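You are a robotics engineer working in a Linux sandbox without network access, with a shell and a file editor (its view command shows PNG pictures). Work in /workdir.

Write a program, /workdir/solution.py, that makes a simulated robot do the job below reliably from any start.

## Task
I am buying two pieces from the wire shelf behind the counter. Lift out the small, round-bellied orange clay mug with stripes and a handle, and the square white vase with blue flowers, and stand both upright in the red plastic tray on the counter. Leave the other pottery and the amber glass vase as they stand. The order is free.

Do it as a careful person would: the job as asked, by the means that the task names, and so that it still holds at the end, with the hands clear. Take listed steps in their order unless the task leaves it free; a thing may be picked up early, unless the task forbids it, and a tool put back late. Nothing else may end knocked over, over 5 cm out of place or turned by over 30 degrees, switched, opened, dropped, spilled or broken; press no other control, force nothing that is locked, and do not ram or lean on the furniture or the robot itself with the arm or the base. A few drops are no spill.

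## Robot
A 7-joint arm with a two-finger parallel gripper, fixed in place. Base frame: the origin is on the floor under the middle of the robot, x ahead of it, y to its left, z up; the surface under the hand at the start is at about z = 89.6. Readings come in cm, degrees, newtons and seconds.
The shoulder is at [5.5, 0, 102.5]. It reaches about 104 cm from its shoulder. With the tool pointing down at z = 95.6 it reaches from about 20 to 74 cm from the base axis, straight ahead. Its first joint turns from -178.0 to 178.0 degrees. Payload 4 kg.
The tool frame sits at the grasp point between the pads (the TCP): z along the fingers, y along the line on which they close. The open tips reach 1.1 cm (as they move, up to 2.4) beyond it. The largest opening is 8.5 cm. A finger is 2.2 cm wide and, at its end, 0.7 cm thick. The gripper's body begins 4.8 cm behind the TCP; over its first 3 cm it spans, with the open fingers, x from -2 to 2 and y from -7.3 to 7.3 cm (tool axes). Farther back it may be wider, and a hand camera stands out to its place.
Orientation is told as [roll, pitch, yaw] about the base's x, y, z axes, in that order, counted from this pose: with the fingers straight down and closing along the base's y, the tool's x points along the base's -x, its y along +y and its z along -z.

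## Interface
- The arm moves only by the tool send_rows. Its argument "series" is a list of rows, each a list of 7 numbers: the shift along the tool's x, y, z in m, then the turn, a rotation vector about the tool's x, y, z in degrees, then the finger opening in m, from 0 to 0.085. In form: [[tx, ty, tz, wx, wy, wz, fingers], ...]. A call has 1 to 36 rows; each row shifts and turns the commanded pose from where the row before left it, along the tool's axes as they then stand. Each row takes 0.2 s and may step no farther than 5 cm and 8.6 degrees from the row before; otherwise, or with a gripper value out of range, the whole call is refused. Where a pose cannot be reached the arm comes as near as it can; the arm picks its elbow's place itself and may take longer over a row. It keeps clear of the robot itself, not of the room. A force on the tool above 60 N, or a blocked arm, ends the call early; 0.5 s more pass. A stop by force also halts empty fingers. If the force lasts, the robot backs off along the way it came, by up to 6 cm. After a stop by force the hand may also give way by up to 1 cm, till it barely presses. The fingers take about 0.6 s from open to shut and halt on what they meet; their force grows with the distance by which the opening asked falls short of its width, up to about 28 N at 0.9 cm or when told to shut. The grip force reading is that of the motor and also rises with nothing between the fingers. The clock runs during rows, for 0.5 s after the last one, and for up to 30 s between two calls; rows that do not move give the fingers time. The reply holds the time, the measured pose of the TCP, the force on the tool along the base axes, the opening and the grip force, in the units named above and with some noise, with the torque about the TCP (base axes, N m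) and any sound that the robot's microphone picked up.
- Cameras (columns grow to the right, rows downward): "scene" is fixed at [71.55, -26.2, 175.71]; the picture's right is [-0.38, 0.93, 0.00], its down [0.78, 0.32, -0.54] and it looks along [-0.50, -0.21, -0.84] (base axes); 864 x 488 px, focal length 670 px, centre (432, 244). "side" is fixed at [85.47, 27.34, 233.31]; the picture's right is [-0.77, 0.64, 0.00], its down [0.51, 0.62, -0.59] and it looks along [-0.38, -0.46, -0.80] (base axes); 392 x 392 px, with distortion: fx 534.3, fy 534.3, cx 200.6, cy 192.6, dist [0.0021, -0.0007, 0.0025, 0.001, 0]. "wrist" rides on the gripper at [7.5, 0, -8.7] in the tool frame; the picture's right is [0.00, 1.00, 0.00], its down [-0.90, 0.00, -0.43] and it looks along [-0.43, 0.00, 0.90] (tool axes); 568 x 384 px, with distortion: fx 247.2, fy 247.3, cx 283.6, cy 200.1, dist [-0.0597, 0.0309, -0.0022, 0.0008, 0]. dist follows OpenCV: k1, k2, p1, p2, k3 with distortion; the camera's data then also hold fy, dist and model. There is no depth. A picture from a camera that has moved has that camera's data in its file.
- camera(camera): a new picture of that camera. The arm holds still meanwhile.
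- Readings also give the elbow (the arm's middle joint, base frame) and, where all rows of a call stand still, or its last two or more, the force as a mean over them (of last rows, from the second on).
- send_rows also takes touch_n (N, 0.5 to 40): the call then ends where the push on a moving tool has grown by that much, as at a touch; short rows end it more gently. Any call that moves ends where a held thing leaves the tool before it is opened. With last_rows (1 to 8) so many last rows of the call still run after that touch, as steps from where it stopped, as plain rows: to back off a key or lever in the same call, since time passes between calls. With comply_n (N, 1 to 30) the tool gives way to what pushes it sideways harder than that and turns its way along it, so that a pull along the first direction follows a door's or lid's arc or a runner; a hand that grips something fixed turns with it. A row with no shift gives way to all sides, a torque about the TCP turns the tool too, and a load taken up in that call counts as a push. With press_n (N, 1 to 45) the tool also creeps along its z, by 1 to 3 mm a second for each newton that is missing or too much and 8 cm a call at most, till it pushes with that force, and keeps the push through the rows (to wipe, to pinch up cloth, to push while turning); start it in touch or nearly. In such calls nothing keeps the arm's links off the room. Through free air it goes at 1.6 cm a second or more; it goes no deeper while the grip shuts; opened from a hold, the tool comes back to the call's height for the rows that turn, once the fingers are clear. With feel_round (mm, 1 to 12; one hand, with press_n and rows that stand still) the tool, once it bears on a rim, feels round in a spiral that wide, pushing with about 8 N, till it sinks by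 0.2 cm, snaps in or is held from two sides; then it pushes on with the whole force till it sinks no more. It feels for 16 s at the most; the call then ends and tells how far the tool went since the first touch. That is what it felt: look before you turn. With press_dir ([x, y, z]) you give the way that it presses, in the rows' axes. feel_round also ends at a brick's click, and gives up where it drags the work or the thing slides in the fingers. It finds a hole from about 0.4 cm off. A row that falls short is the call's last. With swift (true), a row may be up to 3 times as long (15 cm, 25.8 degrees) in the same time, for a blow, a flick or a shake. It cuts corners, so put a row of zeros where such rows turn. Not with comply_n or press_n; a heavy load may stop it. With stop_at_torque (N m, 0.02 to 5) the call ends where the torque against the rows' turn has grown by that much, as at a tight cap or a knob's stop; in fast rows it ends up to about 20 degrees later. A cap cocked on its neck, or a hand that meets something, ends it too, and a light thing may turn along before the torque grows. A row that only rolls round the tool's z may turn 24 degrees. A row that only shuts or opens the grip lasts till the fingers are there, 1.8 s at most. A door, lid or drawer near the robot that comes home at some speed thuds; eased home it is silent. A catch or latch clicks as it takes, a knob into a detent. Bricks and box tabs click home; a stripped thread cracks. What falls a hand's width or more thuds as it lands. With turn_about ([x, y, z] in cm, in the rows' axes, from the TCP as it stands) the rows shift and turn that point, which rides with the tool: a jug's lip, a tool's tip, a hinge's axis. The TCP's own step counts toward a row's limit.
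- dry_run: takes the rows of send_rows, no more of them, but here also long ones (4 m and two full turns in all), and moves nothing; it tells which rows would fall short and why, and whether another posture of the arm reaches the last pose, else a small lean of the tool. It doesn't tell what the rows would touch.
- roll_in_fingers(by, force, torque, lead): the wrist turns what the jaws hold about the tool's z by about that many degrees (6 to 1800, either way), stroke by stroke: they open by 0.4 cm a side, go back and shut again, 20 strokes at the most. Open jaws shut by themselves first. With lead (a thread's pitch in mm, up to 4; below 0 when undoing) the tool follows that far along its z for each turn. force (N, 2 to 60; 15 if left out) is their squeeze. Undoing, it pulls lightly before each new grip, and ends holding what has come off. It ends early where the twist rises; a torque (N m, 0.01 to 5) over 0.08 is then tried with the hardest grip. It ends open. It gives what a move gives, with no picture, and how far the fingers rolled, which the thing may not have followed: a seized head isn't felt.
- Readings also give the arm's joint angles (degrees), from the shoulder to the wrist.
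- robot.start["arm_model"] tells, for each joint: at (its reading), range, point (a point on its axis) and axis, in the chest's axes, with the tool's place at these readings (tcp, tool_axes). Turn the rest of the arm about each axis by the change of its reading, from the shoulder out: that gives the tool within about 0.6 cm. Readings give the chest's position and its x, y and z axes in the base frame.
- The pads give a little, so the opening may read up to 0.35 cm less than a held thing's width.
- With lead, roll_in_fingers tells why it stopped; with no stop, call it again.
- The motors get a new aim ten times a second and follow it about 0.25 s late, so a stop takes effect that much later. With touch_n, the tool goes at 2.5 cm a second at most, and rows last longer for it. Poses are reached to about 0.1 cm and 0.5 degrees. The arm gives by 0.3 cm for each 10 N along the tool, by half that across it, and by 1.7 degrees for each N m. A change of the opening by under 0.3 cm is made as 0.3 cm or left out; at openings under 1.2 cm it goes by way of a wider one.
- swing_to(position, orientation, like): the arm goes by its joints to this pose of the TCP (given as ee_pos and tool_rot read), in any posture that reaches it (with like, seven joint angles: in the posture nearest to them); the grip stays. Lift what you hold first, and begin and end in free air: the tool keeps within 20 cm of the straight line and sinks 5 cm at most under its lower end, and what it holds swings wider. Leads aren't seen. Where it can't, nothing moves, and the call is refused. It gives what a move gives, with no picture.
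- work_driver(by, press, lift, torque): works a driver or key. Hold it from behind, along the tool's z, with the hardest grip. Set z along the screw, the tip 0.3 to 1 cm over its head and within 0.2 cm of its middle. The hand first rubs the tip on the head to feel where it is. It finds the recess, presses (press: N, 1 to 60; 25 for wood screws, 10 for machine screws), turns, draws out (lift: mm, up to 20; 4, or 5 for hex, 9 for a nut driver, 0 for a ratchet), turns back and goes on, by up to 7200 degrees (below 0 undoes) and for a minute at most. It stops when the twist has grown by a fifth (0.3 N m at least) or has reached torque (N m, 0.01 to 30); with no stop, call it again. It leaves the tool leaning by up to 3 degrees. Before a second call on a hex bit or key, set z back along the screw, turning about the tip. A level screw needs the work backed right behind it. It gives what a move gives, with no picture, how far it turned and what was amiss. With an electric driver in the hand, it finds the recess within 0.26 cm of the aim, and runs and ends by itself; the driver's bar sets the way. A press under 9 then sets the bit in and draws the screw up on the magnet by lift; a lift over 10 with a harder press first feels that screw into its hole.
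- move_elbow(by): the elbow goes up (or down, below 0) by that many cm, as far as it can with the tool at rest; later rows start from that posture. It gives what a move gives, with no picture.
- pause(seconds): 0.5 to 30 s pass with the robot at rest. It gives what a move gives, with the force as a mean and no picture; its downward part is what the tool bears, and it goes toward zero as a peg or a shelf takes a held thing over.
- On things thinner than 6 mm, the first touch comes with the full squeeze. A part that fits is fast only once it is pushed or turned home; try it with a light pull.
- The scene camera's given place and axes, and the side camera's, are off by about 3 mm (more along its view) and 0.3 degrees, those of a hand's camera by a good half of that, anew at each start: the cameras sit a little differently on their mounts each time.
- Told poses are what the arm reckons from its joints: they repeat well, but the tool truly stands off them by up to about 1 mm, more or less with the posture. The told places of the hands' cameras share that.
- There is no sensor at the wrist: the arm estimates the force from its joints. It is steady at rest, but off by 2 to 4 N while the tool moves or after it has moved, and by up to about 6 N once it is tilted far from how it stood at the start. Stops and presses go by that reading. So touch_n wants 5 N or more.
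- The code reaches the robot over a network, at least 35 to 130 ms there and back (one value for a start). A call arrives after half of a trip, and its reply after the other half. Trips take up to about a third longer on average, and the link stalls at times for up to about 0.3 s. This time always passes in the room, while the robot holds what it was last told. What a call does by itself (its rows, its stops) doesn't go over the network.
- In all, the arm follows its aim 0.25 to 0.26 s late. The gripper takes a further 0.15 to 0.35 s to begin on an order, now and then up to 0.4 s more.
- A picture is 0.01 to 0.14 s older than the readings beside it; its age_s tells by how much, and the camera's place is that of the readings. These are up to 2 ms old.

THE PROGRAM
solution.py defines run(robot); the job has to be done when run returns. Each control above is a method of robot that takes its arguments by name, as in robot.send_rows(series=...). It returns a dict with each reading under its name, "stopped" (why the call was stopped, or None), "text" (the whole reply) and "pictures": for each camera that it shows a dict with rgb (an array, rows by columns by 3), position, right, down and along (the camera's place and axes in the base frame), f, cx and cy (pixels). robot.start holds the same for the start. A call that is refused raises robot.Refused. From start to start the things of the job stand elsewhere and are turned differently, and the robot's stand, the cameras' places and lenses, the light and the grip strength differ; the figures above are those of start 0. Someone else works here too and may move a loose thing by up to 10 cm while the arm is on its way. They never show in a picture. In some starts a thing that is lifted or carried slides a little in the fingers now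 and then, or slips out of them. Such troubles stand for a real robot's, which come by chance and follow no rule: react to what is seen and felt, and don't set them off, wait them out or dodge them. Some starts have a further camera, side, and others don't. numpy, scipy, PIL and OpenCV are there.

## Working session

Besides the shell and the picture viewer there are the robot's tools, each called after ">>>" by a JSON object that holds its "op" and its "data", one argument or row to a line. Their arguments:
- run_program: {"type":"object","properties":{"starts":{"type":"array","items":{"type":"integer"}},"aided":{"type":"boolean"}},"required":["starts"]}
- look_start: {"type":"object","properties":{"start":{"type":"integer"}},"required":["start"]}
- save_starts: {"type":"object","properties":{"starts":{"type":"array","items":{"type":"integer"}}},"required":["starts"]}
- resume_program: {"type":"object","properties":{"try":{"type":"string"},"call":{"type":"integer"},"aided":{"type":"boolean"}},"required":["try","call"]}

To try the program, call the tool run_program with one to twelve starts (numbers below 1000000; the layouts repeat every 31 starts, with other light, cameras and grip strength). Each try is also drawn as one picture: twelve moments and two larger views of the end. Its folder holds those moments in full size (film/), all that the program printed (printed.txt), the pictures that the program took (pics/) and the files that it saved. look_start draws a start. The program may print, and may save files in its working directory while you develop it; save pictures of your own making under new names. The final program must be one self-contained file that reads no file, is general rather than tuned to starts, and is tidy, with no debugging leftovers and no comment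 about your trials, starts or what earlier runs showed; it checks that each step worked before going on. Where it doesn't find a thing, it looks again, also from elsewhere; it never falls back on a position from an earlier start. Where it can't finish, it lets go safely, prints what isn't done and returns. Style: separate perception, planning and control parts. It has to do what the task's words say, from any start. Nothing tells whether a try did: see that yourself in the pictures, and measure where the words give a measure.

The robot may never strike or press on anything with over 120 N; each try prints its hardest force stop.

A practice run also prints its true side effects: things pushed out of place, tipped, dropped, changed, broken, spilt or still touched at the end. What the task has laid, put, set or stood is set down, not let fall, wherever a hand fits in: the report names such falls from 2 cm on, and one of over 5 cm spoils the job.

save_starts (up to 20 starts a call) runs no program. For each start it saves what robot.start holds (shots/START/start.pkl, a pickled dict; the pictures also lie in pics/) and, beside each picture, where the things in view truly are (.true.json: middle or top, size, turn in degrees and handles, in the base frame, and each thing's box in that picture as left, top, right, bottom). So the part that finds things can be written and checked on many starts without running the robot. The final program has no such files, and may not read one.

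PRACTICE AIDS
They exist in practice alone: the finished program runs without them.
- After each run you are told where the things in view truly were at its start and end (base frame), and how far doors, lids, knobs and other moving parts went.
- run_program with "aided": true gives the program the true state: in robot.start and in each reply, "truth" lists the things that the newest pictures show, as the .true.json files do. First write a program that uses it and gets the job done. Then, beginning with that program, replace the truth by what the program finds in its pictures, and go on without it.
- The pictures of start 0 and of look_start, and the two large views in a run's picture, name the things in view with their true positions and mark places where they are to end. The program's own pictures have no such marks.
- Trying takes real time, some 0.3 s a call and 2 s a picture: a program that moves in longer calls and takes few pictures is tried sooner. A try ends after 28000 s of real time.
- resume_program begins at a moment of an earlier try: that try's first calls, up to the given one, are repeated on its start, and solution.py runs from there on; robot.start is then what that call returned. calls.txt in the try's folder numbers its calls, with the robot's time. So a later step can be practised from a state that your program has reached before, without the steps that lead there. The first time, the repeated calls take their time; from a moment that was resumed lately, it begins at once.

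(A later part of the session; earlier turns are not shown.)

```bash
cd /workdir/dev && wc -l parts/*.py && cat parts/00_head.py parts/10_view.py
```

```text
  107 parts/00_head.py
  241 parts/10_view.py
  105 parts/20_map.py
  238 parts/30_pieces.py
   75 parts/40_arm.py
  111 parts/45_space.py
  147 parts/50_plan.py
   98 parts/60_hand.py
  260 parts/70_job.py
 1382 total
"""Stand the striped clay mug and the square flowered vase upright in the red tray.

Lengths are in cm and angles in degrees. All work is done in the counter frame: x runs along the
counter's far edge, y from that edge into the shelf, and z up from the counter top.
A tool pose is (x, y, z, heading, tilt). The fingers always close along a level line; at tilt 0
they point straight down, and a positive tilt swings them up towards the heading.
"""
from dataclasses import dataclass, replace
from functools import cached_property
from itertools import islice

import cv2
import numpy as np
from scipy import ndimage
from scipy.spatial.distance import cdist
from scipy.spatial.transform import Rotation


# ======================================================================================
# Geometry
# ======================================================================================

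UP = np.array([0.0, 0.0, 1.0])
TOOL_DOWN = np.diag([-1.0, 1.0, -1.0])


def wrap(angle):
    return (angle + 180) % 360 - 180


def unit(angle):
    return np.stack([np.cos(np.radians(angle)), np.sin(np.radians(angle))], -1)


def bearing(vector):
    return np.degrees(np.arctan2(vector[..., 1], vector[..., 0]))


def norm(vector):
    return np.linalg.norm(vector, axis=-1)


def ramp(value, zero, one):
    return np.clip((value - zero) / (one - zero), 0, 1)


def lattice(*axes):
    return np.stack(np.meshgrid(*axes, indexing="ij"), -1).astype(float)


def box_distance(sideways, upwards):
    outside = np.hypot(np.maximum(sideways, 0), np.maximum(upwards, 0))
    return outside + np.minimum(np.maximum(sideways, upwards), 0)


def tool_axes(poses):
    """The tool's x, y and z axes, as columns."""
    (ch, sh), (ct, st) = (np.moveaxis(unit(poses[..., k]), -1, 0) for k in (3, 4))
    columns = ([ch * ct, sh * ct, st], [sh, -ch, 0 * ch], [ch * st, sh * st, -ct])
    return np.stack([np.stack(column, -1) for column in columns], -1)


def to_tool(pose, points):
    return (points - pose[:3]) @ tool_axes(pose)


def from_tool(poses, points):
    return poses[..., None, :3] + points @ np.swapaxes(tool_axes(poses), -1, -2)


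def backed(poses, distance):
    return np.concatenate([poses[..., :3] - distance * tool_axes(poses)[..., 2], poses[..., 3:]], -1)


def raised(poses, height):
    return poses + np.multiply.outer(height, [0, 0, 1, 0, 0])


def maximise(score, seeds, spread, rounds=10, brood=120, shrink=0.05):
    """Evolution search from the seeds; score rates a whole stack of candidates at once."""
    rng = np.random.default_rng(0)
    best = np.array(seeds, float)
    scores = score(best)
    for scale in np.geomspace(1, shrink, rounds):
        shape = (brood, *best.shape[1:])
        change = rng.normal(size=shape) * (rng.random(shape) < 0.7) * spread * scale
        new = best[rng.integers(len(best), size=brood)] + change
        best, scores = np.concatenate([best, new]), np.concatenate([scores, score(new)])
        keep = np.argsort(-scores)[:max(4, brood // 25)]
        best, scores = best[keep], scores[keep]
    return best[0], float(scores[0])


class Frame:
    """A level frame, given by its yaw and its origin in the robot's base frame."""

    def __init__(self, yaw=0.0, origin=(0, 0, 0)):
        self.yaw, self.origin = yaw, np.array(origin, float)
        self.axes = Rotation.from_euler("z", yaw, degrees=True).as_matrix()

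    def inward(self, point):
        return (np.asarray(point) - self.origin) @ self.axes

    def outward(self, point):
        return self.axes @ point + self.origin


# ======================================================================================
# Perception: pictures
# ======================================================================================

@dataclass
class Palette:
    """How a camera renders the white of the counter top and the red of the tray."""
    white: tuple = (255.0, 255.0, 255.0)
    red_hue: float = 7.0


class View:
    """An undistorted, white-balanced picture, with its camera placed in a frame."""

    def __init__(self, picture, frame, palette, opening=None):
        self.red_hue = palette.red_hue
        self.position = frame.inward(picture["position"])
        self.axes = np.array([picture[k] for k in ("right", "down", "along")]) @ frame.axes
        self.lens = np.array([[picture["f"], 0, picture["cx"]],
                              [0, picture.get("fy", picture["f"]), picture["cy"]],
                              [0, 0, 1]])
        rgb = np.asarray(picture["rgb"], np.float32)
        rgb = cv2.undistort(rgb, self.lens, np.asarray(picture.get("dist", np.zeros(5)), float))
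        self.rgb = cv2.GaussianBlur(rgb / np.float32(palette.white), (0, 0), 0.7)
        self.clear = np.pad(np.ones(np.subtract(rgb.shape[:2], 4), np.float32), 2)
        if opening is not None:
            self._mask_fingers(opening)

    def _mask_fingers(self, opening):
        tip, root = 0.042 * opening - 0.025, 0.054 * opening - 0.03
        top = 0.055 + 0.001 * opening ** 2
        outline = np.array([(tip, top), (tip + 0.125, top), (root + 0.21, top + 0.24),
                            (root + 0.56, top + 0.28), (root + 0.85, 0.62), (root + 0.85, 0.9),
                            (0, 0.9), (0, 0.63), (root, 0.63), (root, top + 0.38),
                            (tip, top + 0.22)])
        for side in (-1, 1):
            pixels = outline * [side, 1] * self.lens[0, 0] + self.lens[:2, 2]
            cv2.fillPoly(self.clear, [pixels.astype(np.int32)], 0)

    def project(self, points):
        seen = ((points - self.position) @ (self.lens @ self.axes).T).astype(np.float32)
        return np.where(seen[..., 2:] > 1, seen[..., :2] / np.maximum(seen[..., 2:], 1), -99)

    def read(self, layer, pixels):
        """The values of the named layer at a two-dimensional array of pixels."""
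        return cv2.remap(getattr(self, layer), pixels.astype(np.float32), None, cv2.INTER_LINEAR)

    def _coloured(self, hues, saturations, values):
        hue, saturation, value = cv2.split(cv2.cvtColor(self.rgb, cv2.COLOR_RGB2HSV))
        match = np.interp(wrap(hue), hues, (0, 1, 1, 0)).astype(np.float32)
        return match * ramp(saturation, *saturations) * ramp(value, *values)

    @cached_property
    def red(self):
        return self._coloured(self.red_hue + np.array([-28, -20, 3, 8]), (0.3, 0.6), (0.12, 0.28))

    @cached_property
    def orange(self):
        reddest = max(self.red_hue + 3, 5)
        return self._coloured((reddest, reddest + 5, 29, 36), (0.25, 0.5), (0.2, 0.55))

    @cached_property
    def amber(self):
        return self._coloured((15, 22, 48, 58), (0.15, 0.45), (0.1, 0.3))

    @cached_property
    def light(self):
        return self.rgb.min(-1)

    @cached_property
    def detail(self):
        tone = np.log(self.rgb.mean(-1) + 0.1)
        return np.tanh(5 * (cv2.GaussianBlur(tone, (0, 0), 1) - cv2.GaussianBlur(tone, (0, 0), 5)))

    @cached_property
    def bare(self):
        """Where neither the fingers nor the tray are in the way."""
        tray = cv2.morphologyEx(self.red, cv2.MORPH_OPEN, np.ones((7, 7), np.uint8))
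        return self.clear * ramp(cv2.dilate(tray, np.ones((5, 5), np.uint8)), 0.6, 0.2)

    @cached_property
    def dark(self):
        return ramp(self.rgb.max(-1), 0.35, 0.12)

    @cached_property
    def white(self):
        warmth = (self.rgb[..., 0] - self.light) / (self.rgb[..., 0] + 0.05)
        return ramp(self.light, 0.15, 0.5) * ramp(warmth, 0.25, 0.08)

    @cached_property
    def flowered(self):
        """How much blue pattern on a white ground there is around each pixel."""
        blue = ramp(self.rgb[..., 2] - self.rgb[..., :2].max(-1), 0.08, 0.16)
        ground = ramp(cv2.blur(self.white, (9, 9)), 0.6, 0.9)
        return ramp(cv2.GaussianBlur(blue * ground, (0, 0), 8), 0, 0.03)


def consensus(views, layer, points, doubt=1.0):
    """The mean of a layer at the points, over the views that show them; few views count less."""
    total, count = 0.0, doubt
    for view in views:
        pixels = view.project(points.reshape(len(points), -1, 3))
        clear = view.read("clear", pixels)
        total, count = total + clear * view.read(layer, pixels), count + clear
    return (total / count).reshape(points.shape[:-1])


def contrast(views, layer, inner, outer, mask="clear"):
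    """How much a layer falls from the inner points to the outer ones, per view and point."""
    falls = []
    for view in views:
        a, b = view.project(inner), view.project(outer)
        clear = view.read(mask, a) * view.read(mask, b)
        falls.append(clear * (view.read(layer, a) - view.read(layer, b)))
    return np.array(falls)


# ======================================================================================
# Perception: counter and tray
# ======================================================================================

WIRE_RADIUS = 0.15
TRAY_FLOOR = 0.4


def edge_contrast(views, lines, *margins):
    """Rates lines (direction of the normal, distance, height) as the counter's far edge."""
    normal = np.pad(unit(lines[:, :1]), ((0, 0), (0, 0), (0, 1)))
    along = np.linspace(-55, 55, 120)[:, None] * np.cross(normal, UP)
    points = lines[:, 1, None, None] * normal + lines[:, 2, None, None] * UP + along
    falls = [contrast(views, "light", points - m * normal, points + m * normal, "bare")
             for m in margins]
    support = np.maximum(np.min(falls, axis=0), 0).mean(-1)
    return np.sqrt(support).mean(0) ** 2


def frame_on(line, frame):
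    direction, distance, height = line
    origin = frame.outward(np.r_[distance * unit(direction), height])
    return Frame(wrap(frame.yaw + direction - 90), origin)


def find_counter(views, frame):
    """The counter frame, from the edge where the light top ends before the dark shelf."""
    lines = lattice(np.arange(0, 360, 2), np.arange(25, 75), [0]).reshape(-1, 3)
    lines = lines[np.argsort(-edge_contrast(views, lines, 1.5, 4))[:200]]
    line, strength = maximise(lambda lines: edge_contrast(views, lines, 0.8, 2.5, 6), lines,
                              [2, 1, 0], brood=300)
    return frame_on(line, frame), strength


def refine_counter(views, frame):
    """The counter frame, set at the level where the shelf's wires coincide in all views."""
    def sharpness(level):
        deck = lattice(np.arange(-25, 25, 0.1), np.arange(6, 18, 0.5), [level])
        return np.square(np.diff(consensus(views, "light", deck), axis=0)).mean()

    line = [90, 0, max(np.arange(-3, 3, 0.1), key=sharpness) + WIRE_RADIUS]
    for margin in (1.0, 0.2):
        line, _ = maximise(lambda lines: edge_contrast(views, lines, margin), [line], [1.5, 1, 0])
    return frame_on(line, frame)


def find_palette(views):
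    """The palette, from views of the counter that are not yet balanced."""
    top = lattice(np.arange(-35, 35), np.arange(-26, -2), [0])[:, :, 0]
    colours = np.concatenate([view.read("rgb", view.project(top))[
        view.read("clear", view.project(top)) > 0.99] for view in views])
    white = np.median(colours[colours.min(-1) >= np.median(colours.min(-1))], axis=0)
    hue, saturation, _ = cv2.cvtColor((colours / white)[None], cv2.COLOR_RGB2HSV)[0].T
    reds = wrap(hue)[(saturation > 0.6) & (np.abs(wrap(hue)) < 18)]
    return Palette(255 * white, np.median(reds) if len(reds) > 50 else 0.0)


@dataclass
class Tray:
    form: np.ndarray  # x, y, yaw, half length, half width, and the height of the rim's outer edge

    @property
    def middle(self):
        return np.r_[self.form[:2], TRAY_FLOOR]

    @property
    def height(self):
        return max(self.form[5] + 0.3, 3.6)

    def ends(self, inset):
        return [self.form[:2] + side * (self.form[3] - inset) * unit(self.form[2]) for side in (-1, 1)]

    def distance(self, points):
        """How far points lie outside the rim, seen from above; negative inside."""
        local = (points[..., :2] - self.form[:2]) @ unit(self.form[2] + np.array([0, 90])).T
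        return box_distance(*np.moveaxis(np.abs(local) - self.form[3:5], -1, 0))

    def floor(self, point):
        """The height at which something would stand at this point."""
        return TRAY_FLOOR if self.distance(point) < 0 else 0.0


def tray_rims(forms, margin):
    corner, run, turn = 3.2, np.linspace(0.05, 0.95, 10), np.linspace(10, 80, 5)
    core = np.r_[np.c_[np.ones(10), run], np.ones((5, 2)), np.c_[run, np.ones(10)]]
    normal = unit(np.r_[np.zeros(10), turn, np.full(10, 90)])
    quarter = core * (forms[:, None, 3:5] - corner) + normal * (corner + margin)
    local = np.concatenate([quarter * s for s in ((1, 1), (1, -1), (-1, 1), (-1, -1))], 1)
    flat = forms[:, None, :2] + local @ unit(forms[:, 2:3] + [0, 90])
    return np.dstack([flat, np.broadcast_to(forms[:, 5:], flat.shape[:2])])


def rim_contrast(views, forms, margin):
    return contrast(views, "red", tray_rims(forms, -margin), tray_rims(forms, margin)).mean((0, 2))


def find_tray(views):
    """The red tray on the counter, or None."""
    top = lattice(np.arange(-60, 60, 0.5), np.arange(-40, 10, 0.5), [3])[:, :, 0]
    red = ndimage.binary_opening(consensus(views, "red", top, 0.2) > 0.5, iterations=2)
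    blobs, count = ndimage.label(ndimage.binary_closing(red, iterations=3))
    if not count:
        return None
    blob = top[blobs == 1 + np.argmax(np.bincount(blobs.ravel())[1:])]
    centre, (length, width), yaw = cv2.minAreaRect(blob[:, :2].astype(np.float32))
    if length < width:
        length, width, yaw = width, length, yaw + 90
    form = [*centre, yaw, length / 2, width / 2, 3.2]
    for margin in (1.0, 0.3):
        form, strength = maximise(lambda forms: rim_contrast(views, forms, margin), [form],
                                  margin * np.array([1, 1, 3, 1, 1, 0.5]))
    return Tray(form) if strength > 0.15 and form[3] > 10 and form[4] > 6 else None


def follow_tray(tray, views):
    """The same tray, or a new one if the views clearly show that it has been moved."""
    form = tray.form
    for margin in (3.0, 1.0):
        form, strength = maximise(lambda forms: rim_contrast(views, forms, margin), [form],
                                  margin * np.array([2, 2, 6, 0, 0, 0]), brood=200)
    stayed = rim_contrast(views, tray.form[None], 1.0)[0] > 0.7 * strength
    return tray if stayed or strength < 0.2 else Tray(form)
```

```bash
cd /workdir/dev && cat parts/20_map.py parts/30_pieces.py
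```

```text
# ======================================================================================
# Perception: what stands in the way
# ======================================================================================

GROUND = lattice(np.arange(-70, 61), np.arange(-45, 61), [0])[:, :, 0]
MAP_LEVELS = np.arange(1.0, 27)
POST_RADIUS = 1.4


def stereo_layer(view):
    """Colour with its fine detail stressed, and the mask as a fourth channel."""
    tone = np.sqrt(0.4 * view.rgb / view.rgb[view.clear > 0].mean())
    return np.dstack([3 * tone - 2 * cv2.GaussianBlur(tone, (0, 0), 4), view.clear])


def drops(view, partners):
    """How far below the camera each second pixel lies, by sweeping a level plane through the views."""
    rows, columns = view.clear.shape
    rays = np.linalg.inv(view.lens @ view.axes)
    own, layers = stereo_layer(view), [stereo_layer(other) for other in partners]
    nearness = np.linspace(0.3, 2.8, 90) / view.position[2]
    costs = []
    for near in nearness:
        misfits = []
        for other, layer in zip(partners, layers):
            shear = np.eye(3) + near * np.outer(other.position - view.position, UP)
            warped = cv2.warpPerspective(layer, other.lens @ other.axes @ shear @ rays,
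                                         (columns, rows), flags=cv2.WARP_INVERSE_MAP | cv2.INTER_LINEAR)
            misfit = np.minimum(cv2.transform(cv2.absdiff(own, warped), np.ones((1, 4))), 0.5)
            misfits.append(cv2.blur(misfit, (5, 5))[::2, ::2])
        costs.append(np.sort(misfits, axis=0)[:(len(partners) + 1) // 2].mean(0))
    costs = smooth_costs(np.stack(costs, -1))
    best = np.clip(costs.argmin(-1), 1, len(nearness) - 2)
    before, least, after = (np.take_along_axis(costs, best[..., None] + k, -1)[..., 0]
                            for k in (-1, 0, 1))
    level = best + np.clip((before - after) / (2 * (before + after - 2 * least) + 1e-6), -1, 1)
    drop = 1 / np.interp(level, np.arange(len(nearness)), nearness)
    return np.float32(drop * view.clear[::2, ::2])


def smooth_costs(costs, slope=0.03, jump=0.5):
    """Semi-global matching: neighbouring pixels prefer neighbouring depths."""
    total = np.zeros_like(costs)
    for axis in (0, 1):
        for way in (1, -1):
            carried = np.zeros_like(costs.swapaxes(0, axis)[0])
            for cost, out in zip(costs.swapaxes(0, axis)[::way], total.swapaxes(0, axis)[::way]):
                carried -= carried.min(-1, keepdims=True)
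                beside = cv2.erode(carried, np.ones((1, 3), np.uint8)) + slope
                carried = cost + np.minimum(np.minimum(carried, beside), jump)
                out += carried
    return total


def stereo_votes(sweep):
    """For each level over each ground point: how many views see it as solid, and how many as free."""
    voxels = GROUND.reshape(-1, 1, 3) + MAP_LEVELS[:, None] * UP
    votes = np.zeros((2, *voxels.shape[:2]))
    for view in sweep if len(sweep) > 2 else []:
        partners = sorted(sweep, key=lambda other: norm(other.position - view.position))[1:5]
        drop = cv2.remap(drops(view, partners), view.project(voxels) / 2, None, cv2.INTER_NEAREST)
        behind = norm(voxels - view.position) * (1 - drop / (view.position[2] - MAP_LEVELS))
        votes += (drop > 0) & np.array([(behind > -0.3) & (behind < 3), behind <= -0.3])
    return votes.reshape(2, *GROUND.shape[:2], -1)


def height_map(votes):
    """The height of what stands on each ground point."""
    solid, free = votes
    filled = (solid >= 3) & (solid > free)
    lumps, _ = ndimage.label(filled)
    filled &= (np.bincount(lumps.ravel()) > 30)[lumps]
    return (filled * (MAP_LEVELS + 0.5)).max(-1)


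def erased(heights, distance, top):
    """The height map without a thing and its fringe, given each ground point's distance from it."""
    low = heights < top + 3
    others = ndimage.binary_closing(heights > 0) & ~(low & (distance < 1.2))
    others = ndimage.binary_opening(others, iterations=2)
    return np.where(low & (distance < 4) & ~others, 0, heights)


def find_posts(views, heights):
    """The places of the shelf's front posts: tall spots of the map, set by their inner edges."""
    def edge(places, side):
        line = np.pad(places, ((0, 0), (0, 1)))[:, None] + np.arange(4, 28)[:, None] * UP
        total = 0.0
        for view in views:
            out = np.pad(unit(bearing(line - view.position) - 90 * side), ((0, 0), (0, 0), (0, 1)))
            total += contrast([view], "dark", line + (POST_RADIUS - 0.3) * out,
                              line + (POST_RADIUS + 0.3) * out)[0].mean(1)
        return total

    tall = (heights > 21) & (np.abs(GROUND[..., 1] - 4) <= 3)
    posts = []
    for (run,) in ndimage.find_objects(ndimage.label(ndimage.binary_closing(tall.any(1), iterations=2))[0]):
        xs = GROUND[run, 0, 0]
        nearest, side = xs[np.abs(xs).argmin()], -np.sign(xs.mean())
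        places = lattice(nearest - side * np.arange(0, 4, 0.2), np.arange(2.6, 4.5, 0.2)).reshape(-1, 2)
        post = places[edge(places, side).argmax()]
        posts += [post - (side * shift, 0) for shift in (0, 2, 4)]
    return posts


# ======================================================================================
# Perception: the pieces
# ======================================================================================

GOOD_MATCH = 0.3


def lathe(profile):
    """Rings of points for a profile of (height, radius, power); power 2 is round, more is square."""
    height, radius, power = np.array(profile, float).T[..., None]
    around = unit(np.arange(0, 360, 7.5))
    reach = radius / (np.abs(around) ** power[..., None]).sum(-1) ** (1 / power)
    return np.dstack([reach[..., None] * around, np.broadcast_to(height, reach.shape)])


def handle(line, thickness):
    """Balls of points along a line of (radius, height)."""
    ball = lathe([(np.sin(a), np.cos(a), 2) for a in np.linspace(-1.5, 1.5, 7)])[:, ::4]
    return np.array([ball.reshape(-1, 3) * thickness / 2 + (r, 0, z) for r, z in line])


@dataclass(eq=False)
class Kind:
    """A kind of piece at its usual size, standing on the origin with any handle towards x."""
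    name: str
    colour: str    # the layer of a View that shows it
    period: float  # the spin after which it looks the same
    parts: list    # its surface
    spheres: list  # its bulk, as (x, y, z, radius)

    @cached_property
    def points(self):
        return np.concatenate([np.linspace(part[:-1], part[1:], 5).reshape(-1, 3) for part in self.parts])

    @cached_property
    def height(self):
        return self.points[:, 2].max()


MUG = Kind("striped mug", "orange", 360,
           [lathe([(0, 2.8, 2), (1.2, 4.05, 2), (2.3, 4.35, 2), (3.2, 4.28, 2), (4.2, 4.05, 2),
                   (5.2, 3.68, 2), (6.8, 3.25, 2), (7.7, 3.5, 2), (8.2, 3.85, 2), (8.4, 3.7, 2)]),
            handle([(3.4, 6.9), (4.5, 6.9), (5.25, 6.1), (5.4, 4.9), (4.85, 3.7), (4.2, 3.0)], 1.2)],
           [(0, 0, 3, 4.35), (0, 0, 7, 3.9), (4.9, 0, 5, 1.1)])
VASE = Kind("flowered vase", "white", 90,
            [lathe([(0, 2.68, 30), (11.65, 3.31, 30), (14.5, 1.53, 2), (16.2, 1.55, 2), (16.6, 1.9, 2),
                    (16.8, 1.82, 2)])],
            [(0, 0, 7, 3.3), (0, 0, 15, 2)] + [(a * half, b * half, z, 1.7) for a in (-1, 1)
                                               for b in (-1, 1) for half, z in ((1.6, 2), (2, 10.5))])
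GLASS = Kind("amber vase", "amber", 1,
             [lathe([(0, 2.9, 2), (1.5, 1.2, 2), (3, 2, 2), (6, 4.2, 2), (10, 5.0, 2), (18, 5.4, 2)])],
             [(0, 0, 14, 5.9)])


def attitudes(stances):
    """The axes of pieces whose stances are (x, y, z, spin, lean about x, lean about y, scale)."""
    lean = Rotation.from_rotvec(np.pad(stances[:, 4:6], ((0, 0), (0, 1))), degrees=True)
    return (lean * Rotation.from_rotvec(stances[:, 3:4] * UP, degrees=True)).as_matrix()


def stood(kind, stances, points):
    """Where points of a kind come to lie in each stance; a stance tells the place of the middle."""
    offsets = (points - kind.height / 2 * UP) @ attitudes(stances).swapaxes(1, 2)
    return stances[:, None, :3] + stances[:, None, 6:] * offsets


@dataclass
class Piece:
    kind: Kind
    stance: np.ndarray
    match: float = 0.0

    def placed(self, points):
        return stood(self.kind, self.stance[None], np.array(points, float))[0]

    @property
    def middle(self):
        return self.stance[:3]

    @property
    def scale(self):
        return self.stance[6]

    @property
    def lean(self):
        return norm(self.stance[4:6])

    @cached_property
    def axes(self):
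        return attitudes(self.stance[None])[0]

    @cached_property
    def points(self):
        return self.placed(self.kind.points)

    @cached_property
    def spheres(self):
        spheres = np.array(self.kind.spheres, float)
        return np.c_[self.placed(spheres[:, :3]), spheres[:, 3] * self.scale]

    @property
    def columns(self):
        top = self.points[:, 2].max() + 0.5
        return [(x, y, radius, min(z + radius + 1, top)) for x, y, z, radius in self.spheres]

    def distance(self, points):
        """How far points lie from the piece, seen from above."""
        return (norm(points[..., None, :2] - self.spheres[:, :2]) - self.spheres[:, 3]).min(-1)


def outline(piece, view, count=60):
    """Points of the piece's kind on its outline in a view, and their outward normals."""
    eye = (view.position - piece.middle) @ piece.axes / piece.scale
    axes = Rotation.align_vectors([UP], [-eye])[0].as_matrix()
    eye = eye + piece.kind.height / 2 * UP
    seen = (piece.kind.points - eye) @ axes.T
    zoom = 140 / np.abs(seen[:, :2] / seen[:, 2:]).max()
    canvas = np.zeros((300, 300), np.uint8)
    for part in piece.kind.parts:
        part = (part - eye) @ axes.T
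        part = np.int32(16 * (part[..., :2] / part[..., 2:] * zoom + 150))
        for slab in np.concatenate([part[:-1], part[1:]], 1):
            cv2.fillConvexPoly(canvas, cv2.convexHull(slab), 1, shift=4)
    line = max(cv2.findContours(canvas, cv2.RETR_EXTERNAL, cv2.CHAIN_APPROX_NONE)[0], key=len)[:, 0]
    picks = np.arange(count) * len(line) // count
    line, along = (ndimage.gaussian_filter1d((line - 150) / zoom, 3, 0, order, mode="wrap")[picks]
                   for order in (0, 1))
    depth = seen[cdist(line, seen[:, :2] / seen[:, 2:]).argmin(1), 2:]
    normals = np.c_[-along[:, 1], along[:, 0]] / norm(along)[:, None]
    return eye + np.c_[line * depth, depth] @ axes, normals @ axes[:2]


def likeness(kind, stances, views, outlines, margin):
    """For each stance, how well the outlines lie on borders of the kind's colour."""
    total, count = 0.0, 10.0
    for view, (points, normals) in zip(views, outlines):
        both = np.r_[points - margin * normals, points + margin * normals]
        inner, outer = np.split(view.project(stood(kind, stances, both)), 2, axis=1)
        clear = view.read("clear", inner) * view.read("clear", outer)
        own = view.read(kind.colour, inner)
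        step = np.tanh(norm(view.read("rgb", inner) - view.read("rgb", outer)) / 0.6)
        total += (clear * (own - view.read(kind.colour, outer) + 2 * step * own)).sum(1) / 3
        count += 0.7 * clear.sum(1) + 0.3 * len(points)
    return total / count


def fit(piece, views, margins, freedom, floor=None):
    """The piece in the nearby stance that matches the views best; given a floor, it rests on it."""
    def settle(stances):
        stances = np.c_[stances[:, :6], np.clip(stances[:, 6], 0.88, 1.14)]
        if floor is not None:
            stances[:, 2] += floor - stood(kind, stances, shell)[..., 2].min(1)
        return stances

    kind = piece.kind
    shell = np.concatenate([part[:, ::6].reshape(-1, 3) for part in kind.parts])
    for margin in margins:
        outlines = [outline(piece, view) for view in views]
        stance, match = maximise(lambda stances: likeness(kind, settle(stances), views, outlines, margin),
                                 [piece.stance], margin * np.array(freedom), rounds=8, brood=60, shrink=0.1)
        piece = Piece(kind, settle(stance[None])[0], match)
    return piece


def best_spin(piece, views):
    def merit(turned):
        outlines = [outline(turned, view) for view in views]
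        return likeness(piece.kind, turned.stance[None], views, outlines, 0.4)[0]

    turns = np.outer(np.arange(0, piece.kind.period, 12), np.eye(7)[3])
    return max((Piece(piece.kind, piece.stance + turn) for turn in turns), key=merit)


def likely_places(kind, views, region):
    """The ground points over which the views agree best on a lone patch of the kind's colour."""
    levels = np.linspace(0.3, 0.8, 3) * kind.height
    votes = consensus(views, kind.colour, GROUND[:, :, None] + levels[:, None] * UP).mean(-1)
    if kind is VASE:
        votes = votes * consensus(views, "flowered", GROUND + 6 * UP)
    peaks = ndimage.gaussian_filter(votes, 1.5) - 0.8 * ndimage.gaussian_filter(votes, 5)
    found = (peaks == ndimage.maximum_filter(peaks, 7)) & (votes > 0.1) & region
    return GROUND[found][np.argsort(-peaks[found])[:8]]


def showing(views, point, most=8):
    """A spread of the views in which a point is to be seen."""
    views = [view for view in views if view.read("clear", view.project(point[None, None])) > 0.5]
    return [views[i] for i in np.linspace(0, len(views) - 1, min(most, len(views))).round().astype(int)]


def find_standing(kind, views, region, tray):
    """The upright piece of this kind that matches best in a region of the ground, or None."""
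    found = []
    for place in likely_places(kind, views, region):
        piece = Piece(kind, np.r_[place + kind.height / 2 * UP, 0, 0, 0, 1])
        near = showing(views, piece.middle)
        if near:
            found.append(fit(piece, near, (1.5, 0.7), [1.5, 1.5, 0, 0, 0, 0, 0], tray.floor(place)))
    piece = max(found, key=lambda piece: piece.match, default=None)
    near = piece and showing(views, piece.middle)
    if not near:
        return None
    return fit(best_spin(piece, near), near, (0.5, 0.2), [1, 1, 0, 15, 0, 0, 0.05], tray.floor(piece.middle))


class Snapshot:
    """How the surface of a piece looks to the wrist camera as the fingers shut on it."""

    def __init__(self, piece, view, pose):
        rings = piece.kind.parts[0]
        walls = [np.linspace(a, b, int(norm(a - b).max() / 0.12) + 1, endpoint=False)
                 for a, b in zip(rings[:-1], rings[1:])]
        lip = [rings[-1] * [k, k, 1] for k in 1 - np.array([0, 0.12, 0.24]) / rings[-1, 0, 0]]
        points = piece.placed(np.concatenate([*walls, lip]).reshape(-1, 3))
        pixels, depth = view.project(points[None]), norm(points - view.position)
        cells = np.unique(pixels[0] // 14, axis=0, return_inverse=True)[1].ravel()
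        shown = (depth < ndimage.minimum(depth, cells, cells) + 1.2) & (view.read("clear", pixels)[0] > 0.99)
        points = points[shown][::1 + shown.sum() // 1200]
        look = view.read("detail", view.project(points[None]))[0]
        self.look = (look - look.mean()) / norm(look - look.mean())
        self.points = to_tool(pose, points)

    def slide(self, view, pose):
        """The piece's shift along the tool's x and z and its turn about y since then, and the match."""
        def merit(slides):
            look = view.read("detail", view.project(from_tool(pose, slid(self.points, slides))))
            look = look - look.mean(1, keepdims=True)
            return look @ self.look / (norm(look) + 1e-6) - (slides[:, 2] / 100) ** 2

        sinking = np.outer(np.arange(0, 3, 0.1), np.r_[-tool_axes(pose)[2, ::2], 0])
        return maximise(merit, sinking, np.array([0.4, 0.4, 8]), brood=80)


def slid(points, slides):
    turns = Rotation.from_rotvec(slides[:, 2:] * [0, 1, 0], degrees=True).as_matrix()
    return points @ turns.swapaxes(1, 2) + np.insert(slides[:, None, :2], 1, 0, axis=2)
```

```bash
cd /workdir/dev && cat parts/40_arm.py parts/45_space.py parts/50_plan.py
```

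```text
# ======================================================================================
# Planning: the arm
# ======================================================================================

MAST = [((-4.7, 17.2, 75), (-4.7, 17.2, 150), 2.8), ((-3, 11, 151), (0, 23, 150), 4.5)]


class Arm:
    """The arm's kinematics in the counter frame. All plans keep the elbow on top."""

    def __init__(self, start, frame):
        model = start["arm_model"]
        axes, origin = start["chest axes"] @ frame.axes, frame.inward(start["chest position"])
        self.yaw = frame.yaw
        self.rest, self.limits = np.array(model["at"]), np.array(model["range"]).T
        self.pivots, self.hinges = model["point"] @ axes + origin, model["axis"] @ axes
        self.tcp = model["tcp"] @ axes + origin
        self.tool = Rotation.from_matrix((model["tool_axes"] @ axes).T).as_matrix()
        self.shoulder = np.r_[self.pivots[0, :2], self.pivots[1, 2]]
        self.upper, self.fore, self.hand = norm(np.diff([*self.pivots[1::2], self.tcp], axis=0))
        self.mast = [(frame.inward(foot), frame.inward(tip), radius) for foot, tip, radius in MAST]

    def mast_distance(self, points):
        """How far points are from the camera mast on the robot's own stand."""
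        least = np.inf
        for foot, tip, radius in self.mast:
            along = np.clip((points - foot) @ (tip - foot) / norm(tip - foot) ** 2, 0, 1)
            least = np.minimum(least, norm(points - foot - along[..., None] * (tip - foot)) - radius)
        return least

    def forward(self, joints):
        """The tool's place and axes, and the joints' pivots and hinge lines."""
        turns = Rotation.from_rotvec(self.hinges * (joints - self.rest)[:, None], degrees=True)
        turn, shift, pivots, hinges = np.eye(3), np.zeros(3), [], []
        for own, pivot, hinge in zip(turns.as_matrix(), self.pivots, self.hinges):
            pivots.append(turn @ pivot + shift)
            hinges.append(turn @ hinge)
            turn, shift = turn @ own, shift + turn @ (pivot - own @ pivot)
        return turn @ self.tcp + shift, turn @ self.tool, np.array(pivots), np.array(hinges)

    def posture(self, pose):
        """The joint angles that reach a pose with the elbow on top."""
        way = bearing(backed(pose, self.hand)[:2] - self.shoulder[:2])
        roll = wrap(way - pose[3]) * np.sign(self.hinges[6] @ self.tool[:, 2])
        joints = np.array([wrap(way + self.yaw), 10, 0, 85, 0, 70, roll])
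        for _ in range(80):
            place, axes, pivots, hinges = self.forward(joints)
            error = np.r_[pose[:3] - place,
                          30 * Rotation.from_matrix(tool_axes(pose) @ axes.T).as_rotvec()]
            if norm(error) < 0.05:
                break
            jacobian = np.c_[np.cross(hinges, place - pivots), 30 * hinges].T
            jacobian[:, 2] = 0
            step = np.degrees(jacobian.T @ np.linalg.solve(jacobian @ jacobian.T + np.eye(6), error))
            joints = np.clip(joints + step * min(1, 20 / np.abs(step).max()), *self.limits)
        return joints

    def links(self, poses):
        """Elbow and wrist at these poses, and how far the arm is from its limits, in about cm."""
        fingers = tool_axes(poses)[..., 2]
        wrist = poses[..., :3] - self.hand * fingers
        reach = wrist - self.shoulder
        span, radius = norm(reach), np.maximum(norm(reach[..., :2]), 1e-6)
        cosine = (self.upper ** 2 + span ** 2 - self.fore ** 2) / (2 * self.upper * span)
        rise = (np.arctan2(reach[..., 2], radius) + np.arccos(np.clip(cosine, -1, 1)))[..., None]
        elbow = self.shoulder + self.upper * np.concatenate(
            [np.cos(rise) * reach[..., :2] / radius[..., None], np.sin(rise)], -1)
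        bend = np.degrees(np.arccos(np.clip(((wrist - elbow) * fingers).sum(-1) / self.fore, -1, 1)))
        roll = np.abs(wrap(poses[..., 3] - bearing(reach)))
        slack = np.minimum.reduce([1.5 * (self.upper + self.fore - 0.8 - span), (span - 27) / 2,
                                   (113 - bend) / 3, (bend - 5) / 3, (radius - 10) / 2,
                                   (150 - roll) / 5])
        return elbow, wrist, slack


# ======================================================================================
# Planning: free space and routes
# ======================================================================================

HEADROOM = 54.0
SHELF_SETBACK = 3.5
LINK_RADIUS = 5.2
WRIST_CAMERA = np.array([7.5, 0, -8.7])
EFFORT = np.array([1, 1, 1, 0.2, 0.3])


class Space:
    """Distances to a height map, to columns of (x, y, radius, top), and to the deck above."""

    def __init__(self, heights, columns):
        levels = np.arange(62, dtype=np.float32)
        filled = levels < heights[..., None]
        filled[0, -1] = True
        self.field = np.where(filled, 0.5 - ndimage.distance_transform_edt(filled),
                              ndimage.distance_transform_edt(~filled) - 0.5)
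        for x, y, radius, top in columns:
            sideways = norm(GROUND[..., None, :2] - [x, y]) - radius
            self.field = np.minimum(self.field, box_distance(sideways, levels - top))

    def distance(self, points):
        cells = np.moveaxis(points - GROUND[0, 0], -1, 0)
        return np.minimum(ndimage.map_coordinates(self.field, cells, order=1, mode="nearest"),
                          box_distance(SHELF_SETBACK - points[..., 1], HEADROOM - points[..., 2]))


def hand_spheres(opening):
    """Spheres (x, y, z, radius) in the tool frame that cover gripper, camera and wrist."""
    half, tip = opening / 2, 1.1 + 1.3 * np.sqrt(max(0, 1 - (opening / 8.5) ** 2))
    spheres = [(0, 0, -6.8, 2.2), (0, 0, -9.5, 4), (0, 0, -13, 4.2), (0, 0, -17, 4.3),
               (0, 0, -21, 4.3), (0, 0, -26, 5), (0, 0, -31, 5.5), (-3.6, 0, -10.8, 2.6),
               (8, 0, -10, 2.2)]
    for side in (-1, 1):
        spheres += [(0, side * (half + 0.1), tip - 0.9, 1.1), (0, side * (half + 0.3), tip - 2.8, 1.3),
                    (0, side * (half + 0.9), tip - 5.2, 2.1), (0, side * (3.3 + 0.45 * half), -6.3, 2.3),
                    (0, side * 5, -8.3, 2.2), (6, side * 2.6, -15, 2.8)]
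    return np.array(spheres)


def clearances(arm, space, poses, opening, load=None):
    """For each pose, the room that is left within the robot, round the arm, the hand and its load."""
    elbow, wrist, slack = arm.links(poses)
    forearm = np.linspace(elbow, wrist, 5, endpoint=False, axis=-2)
    hand = hand_spheres(opening)
    points = from_tool(poses, hand[:, :3])
    gaps = [np.minimum(slack, 1 + (arm.mast_distance(forearm).min(-1) - LINK_RADIUS) / 2),
            space.distance(forearm).min(-1) - LINK_RADIUS,
            (np.minimum(space.distance(points), points[..., 2] + 1) - hand[:, 3]).min(-1)]
    if load is not None:
        gaps.append((space.distance(from_tool(poses, load[:, :3])) - load[:, 3]).min(-1))
    return np.stack(gaps, -1)


def risk(gaps):
    return np.exp(np.clip(2.5 - gaps, -20, 10) / 0.9).sum(-1)


def densify(nodes):
    path = [nodes[0]]
    for a, b in zip(nodes[:-1], nodes[1:]):
        path += list(np.linspace(a, b, int(norm((b - a) * EFFORT)) + 2)[1:])


def route(start, goal, room, spread):
    """A short path over two via points that keeps as much room as it can, and its least room."""
    marks = np.sin(np.linspace(0, np.pi / 2, 17)) ** 2
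    fractions = (marks[:-1, None] + marks[1:, None]) / 2

    def merit(vias):
        nodes = np.insert(vias, [0, 2], [start, goal], axis=1)
        legs = np.diff(nodes, axis=1)
        danger = risk(room(nodes[:, :-1, None] + legs[:, :, None] * fractions)) @ np.diff(marks)
        return -(norm(legs * EFFORT) * (1 + 2 * danger)).sum(-1)

    vias, _ = maximise(merit, [np.linspace(start, goal, 4)[1:3]], spread, rounds=14, brood=300)
    path = densify([start, *vias, goal])
    return path, room(path).min()


def viewpoints_along(arm, space, xs, y, z, tilt):
    """Tool poses along the counter, each turned aside as far as the arm needs for room."""
    for x in xs:
        poses = np.array([(x, y, z, 90 - 0.4 * x - np.sign(x) * turn, tilt) for turn in range(0, 36, 5)])
        roomy = clearances(arm, space, poses, 8.5).min(-1) > 1.7
        if roomy.any():
            yield poses[roomy][0]


def viewpoints_round(arm, space, point, count=4):
    """Tool poses that show a point well and from sides as different as the room allows."""
    turn, slope, distance, squint = lattice(np.arange(-90, 91, 15), (8, 20, 32, 44), (31, 37, 43),
                                            (0, -20, 20)).reshape(-1, 4).T
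    heading = bearing(point - arm.shoulder) + turn
    eyes = backed(np.c_[np.tile(point, (len(turn), 1)), heading, slope], distance[:, None])
    poses = eyes + np.c_[np.zeros((len(turn), 3)), squint, 0 * turn + 10]
    poses[:, :3] -= tool_axes(poses) @ WRIST_CAMERA
    gaps = clearances(arm, space, poses, 8.5) * [1.3, 0.6, 0.6]
    sight = space.distance(np.linspace(point, eyes[:, :3], 15)[3:]).min(0)
    cost = risk(np.c_[gaps, sight / 2]) + (turn / 100) ** 2 + (squint / 50) ** 2 + distance / 15
    chosen = []
    for _ in range(count):
        chosen.append(cost.argmin())
        cost += 5 * np.exp(-norm(eyes[:, :2] - eyes[chosen[-1], :2]) / 8)
    return sorted(poses[chosen], key=lambda pose: pose[3])


# ======================================================================================
# Planning: grips and carries
# ======================================================================================

STANDOFF = 6.0
LOW_LIFT = 2.3
RIM_CLEARANCE = 1.1


@dataclass
class Hold:
    """A place on a piece's axis where the fingers can take it."""
    height: float
    depth: float    # how far the TCP goes beyond that place
    width: float
    opening: float  # of the fingers, as they come and go
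    slants: tuple   # the least and greatest angle between the tool and the piece's axis


RIM = Hold(8.0, 0.6, 7.5, 8.5, (0, 65))
LIP = Hold(16.55, -0.2, 3.55, 6.0, (0, 65))
FLANKS = Hold(9.5, 0.0, 6.3, 8.5, (50, 75))


@dataclass
class Load:
    """A piece in the fingers: its surface points and its spheres, in the tool frame."""
    kind: Kind
    hold: Hold
    slant: float  # the tool's tilt at which the piece is upright
    middle: np.ndarray
    points: np.ndarray
    spheres: np.ndarray

    @classmethod
    def of(cls, piece, hold, pose):
        axis = piece.axes[:, 2] @ tool_axes(pose)
        return cls(piece.kind, hold, np.degrees(np.arctan2(axis[0], -axis[2])),
                   to_tool(pose, piece.middle), to_tool(pose, piece.points),
                   np.c_[to_tool(pose, piece.spheres[:, :3]), piece.spheres[:, 3]])

    def after(self, slide):
        middle, points, centres = (slid(points, slide[None])[0]
                                   for points in (self.middle[None], self.points, self.spheres[:, :3]))
        return replace(self, slant=self.slant - slide[2], middle=middle[0], points=points,
                       spheres=np.c_[centres, self.spheres[:, 3]])

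    @cached_property
    def _hangs(self):
        tilts = np.arange(-120, 121)
        return tilts, (self.points[:, ::2] @ unit(tilts + 90).T).max(0)

    def hang(self, poses):
        """How far the load reaches below the TCP."""
        return np.interp(poses[..., 4], *self._hangs)

    def centres(self, poses):
        return from_tool(poses, self.spheres[:, :3])


def grips(arm, space, piece, hold, failed):
    """Distinct tool poses for gripping a piece, the best first; those like the failed ones come late."""
    way = bearing(piece.middle - arm.shoulder)
    turns = lattice(wrap(bearing(piece.axes[:, 2]) + np.arange(0, 360, 5) - way), np.arange(-45, 66, 5))
    poses = np.pad(turns.reshape(-1, 2) + (way, 0), ((0, 0), (3, 0)))
    axes = tool_axes(poses)
    axis = piece.axes[:, 2] @ axes
    slant = np.degrees(np.arctan2(axis[:, 0], -axis[:, 2]))
    offset = np.c_[-0.5 * axis[:, 0], 0 * slant, hold.depth - 0.5 * np.abs(axis[:, 0])]
    poses[:, :3] = piece.placed([hold.height * UP]) + (axes @ offset[..., None])[..., 0]
    stages = np.array([poses, backed(poses, STANDOFF / 2), backed(poses, STANDOFF), raised(poses, LOW_LIFT)])
    gaps = clearances(arm, space, stages, hold.opening).min(0)
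    cost = risk(gaps) + (slant / 45) ** 2 + ((poses[:, 3] - way) / 120) ** 2
    if piece.kind is MUG:
        handle_to_side = np.degrees(np.arcsin(np.abs(axes[..., 1] @ piece.axes[:, 0]).clip(0, 1)))
        cost += np.exp((handle_to_side - 42) / 4)
    for pose in failed:
        cost *= 1 + 3 * (norm(poses[:, 3:] - pose[3:]) < 18)
    left = (np.abs(axis[:, 1]) < 0.06) & (np.abs(slant) >= hold.slants[0]) & (np.abs(slant) <= hold.slants[1])
    while left.any():
        best = np.where(left, cost, np.inf).argmin()
        yield poses[best], gaps[best].min()
        left &= (norm(poses[:, 3:] - poses[best, 3:]) > 14) & (cost < 20 * cost[best] + 20)


def placing(arm, space, tray, load, pose):
    """The tool pose that stands the load in the tray: the mug at the near end, the vase at the far one."""
    ends = sorted(tray.ends(8.2), key=lambda end: norm(end - arm.shoulder[:2]), reverse=load.kind is VASE)
    share, turn = lattice(np.linspace(0, 1, 7), np.arange(-135, 136, 5)).reshape(-1, 2).T
    spots = ends[0] + np.outer(share, ends[1] - ends[0])
    poses = np.c_[spots, 0 * turn, bearing(spots - arm.shoulder[:2]) + turn, 0 * turn + load.slant]
    poses[:, :2] -= (tool_axes(poses) @ load.middle)[:, :2]
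    poses[:, 2] = TRAY_FLOOR + load.hang(poses)
    gaps = clearances(arm, space, poses, load.hold.opening, load.spheres)
    for stage in (backed(poses, STANDOFF), raised(poses, tray.height + RIM_CLEARANCE)):
        gaps[:, :3] = np.minimum(gaps[:, :3], clearances(arm, space, stage, load.hold.opening))
    return poses[(risk(gaps) + 8 * np.sqrt(share) + ((poses[:, 3] - pose[3]) / 120) ** 2).argmin()]


def footing(tray, load, poses):
    """How far the load is from the tray's rim and from the slot between counter and shelf."""
    middle = from_tool(poses, load.middle[None])[..., 0, :]
    rim = np.abs(tray.distance(load.centres(poses)) + 0.7) - 0.7 - load.spheres[:, 3]
    return np.minimum(rim.min(-1), np.abs(middle[..., 1] - SHELF_SETBACK / 2) - 5)


def carry_route(arm, space, tray, load, pose):
    """A path that takes the load to just above its place, low all the way but for the tray's rim."""
    def lifted(poses):
        outside = (tray.distance(load.centres(poses)) - load.spheres[:, 3]).min(-1)
        lift = np.interp(outside, (1.5, 5), (tray.height + RIM_CLEARANCE, LOW_LIFT))
        return raised(poses, lift + load.hang(poses) - poses[..., 2])

    def room(poses):
        gaps = clearances(arm, space, lifted(poses), load.hold.width, load.spheres)
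        return np.concatenate([gaps, 2.7 + np.maximum(footing(tray, load, poses), 0)[..., None]], -1)

    goal = placing(arm, space, tray, load, pose)
    path, gap = route(pose, goal, room, np.array([12, 12, 0, 20, abs(goal[4] - pose[4]) / 3]))
    return lifted(path), gap


def free_route(arm, space, start, goal, opening):
    """A path for the empty hand: straight, if that leaves ample room."""
    def room(poses):
        return clearances(arm, space, poses, opening) * [1, 0.7, 0.7]

    path = densify([start, goal])
    gaps = room(path)
    if (gaps.min(0) > np.minimum(gaps[[0, -1]].min(0) - 0.2, (1, 2.5, 2.5))).all():
        return path, gaps.min()
    return route(start, goal, room, np.array([10, 10, 6, 20, 15]))


def choose_grip(arm, space, tray, piece, failed):
    """The hold and the tool pose from which the piece gets to the tray best, and the least room on the way."""
    hold = RIM if piece.kind is MUG else LIP if piece.lean < 45 else FLANKS
    options = []
    for pose, gap in islice(grips(arm, space, piece, hold, failed), 5):
        gap = min(gap, carry_route(arm, space, tray, Load.of(piece, hold, pose), pose)[1])
        options.append((gap - 0.15 * len(options), pose))
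        if gap > 0.8:
            break
    gap, pose = max(options, key=lambda option: option[0], default=(-np.inf, None))
    return hold, pose, gap
```

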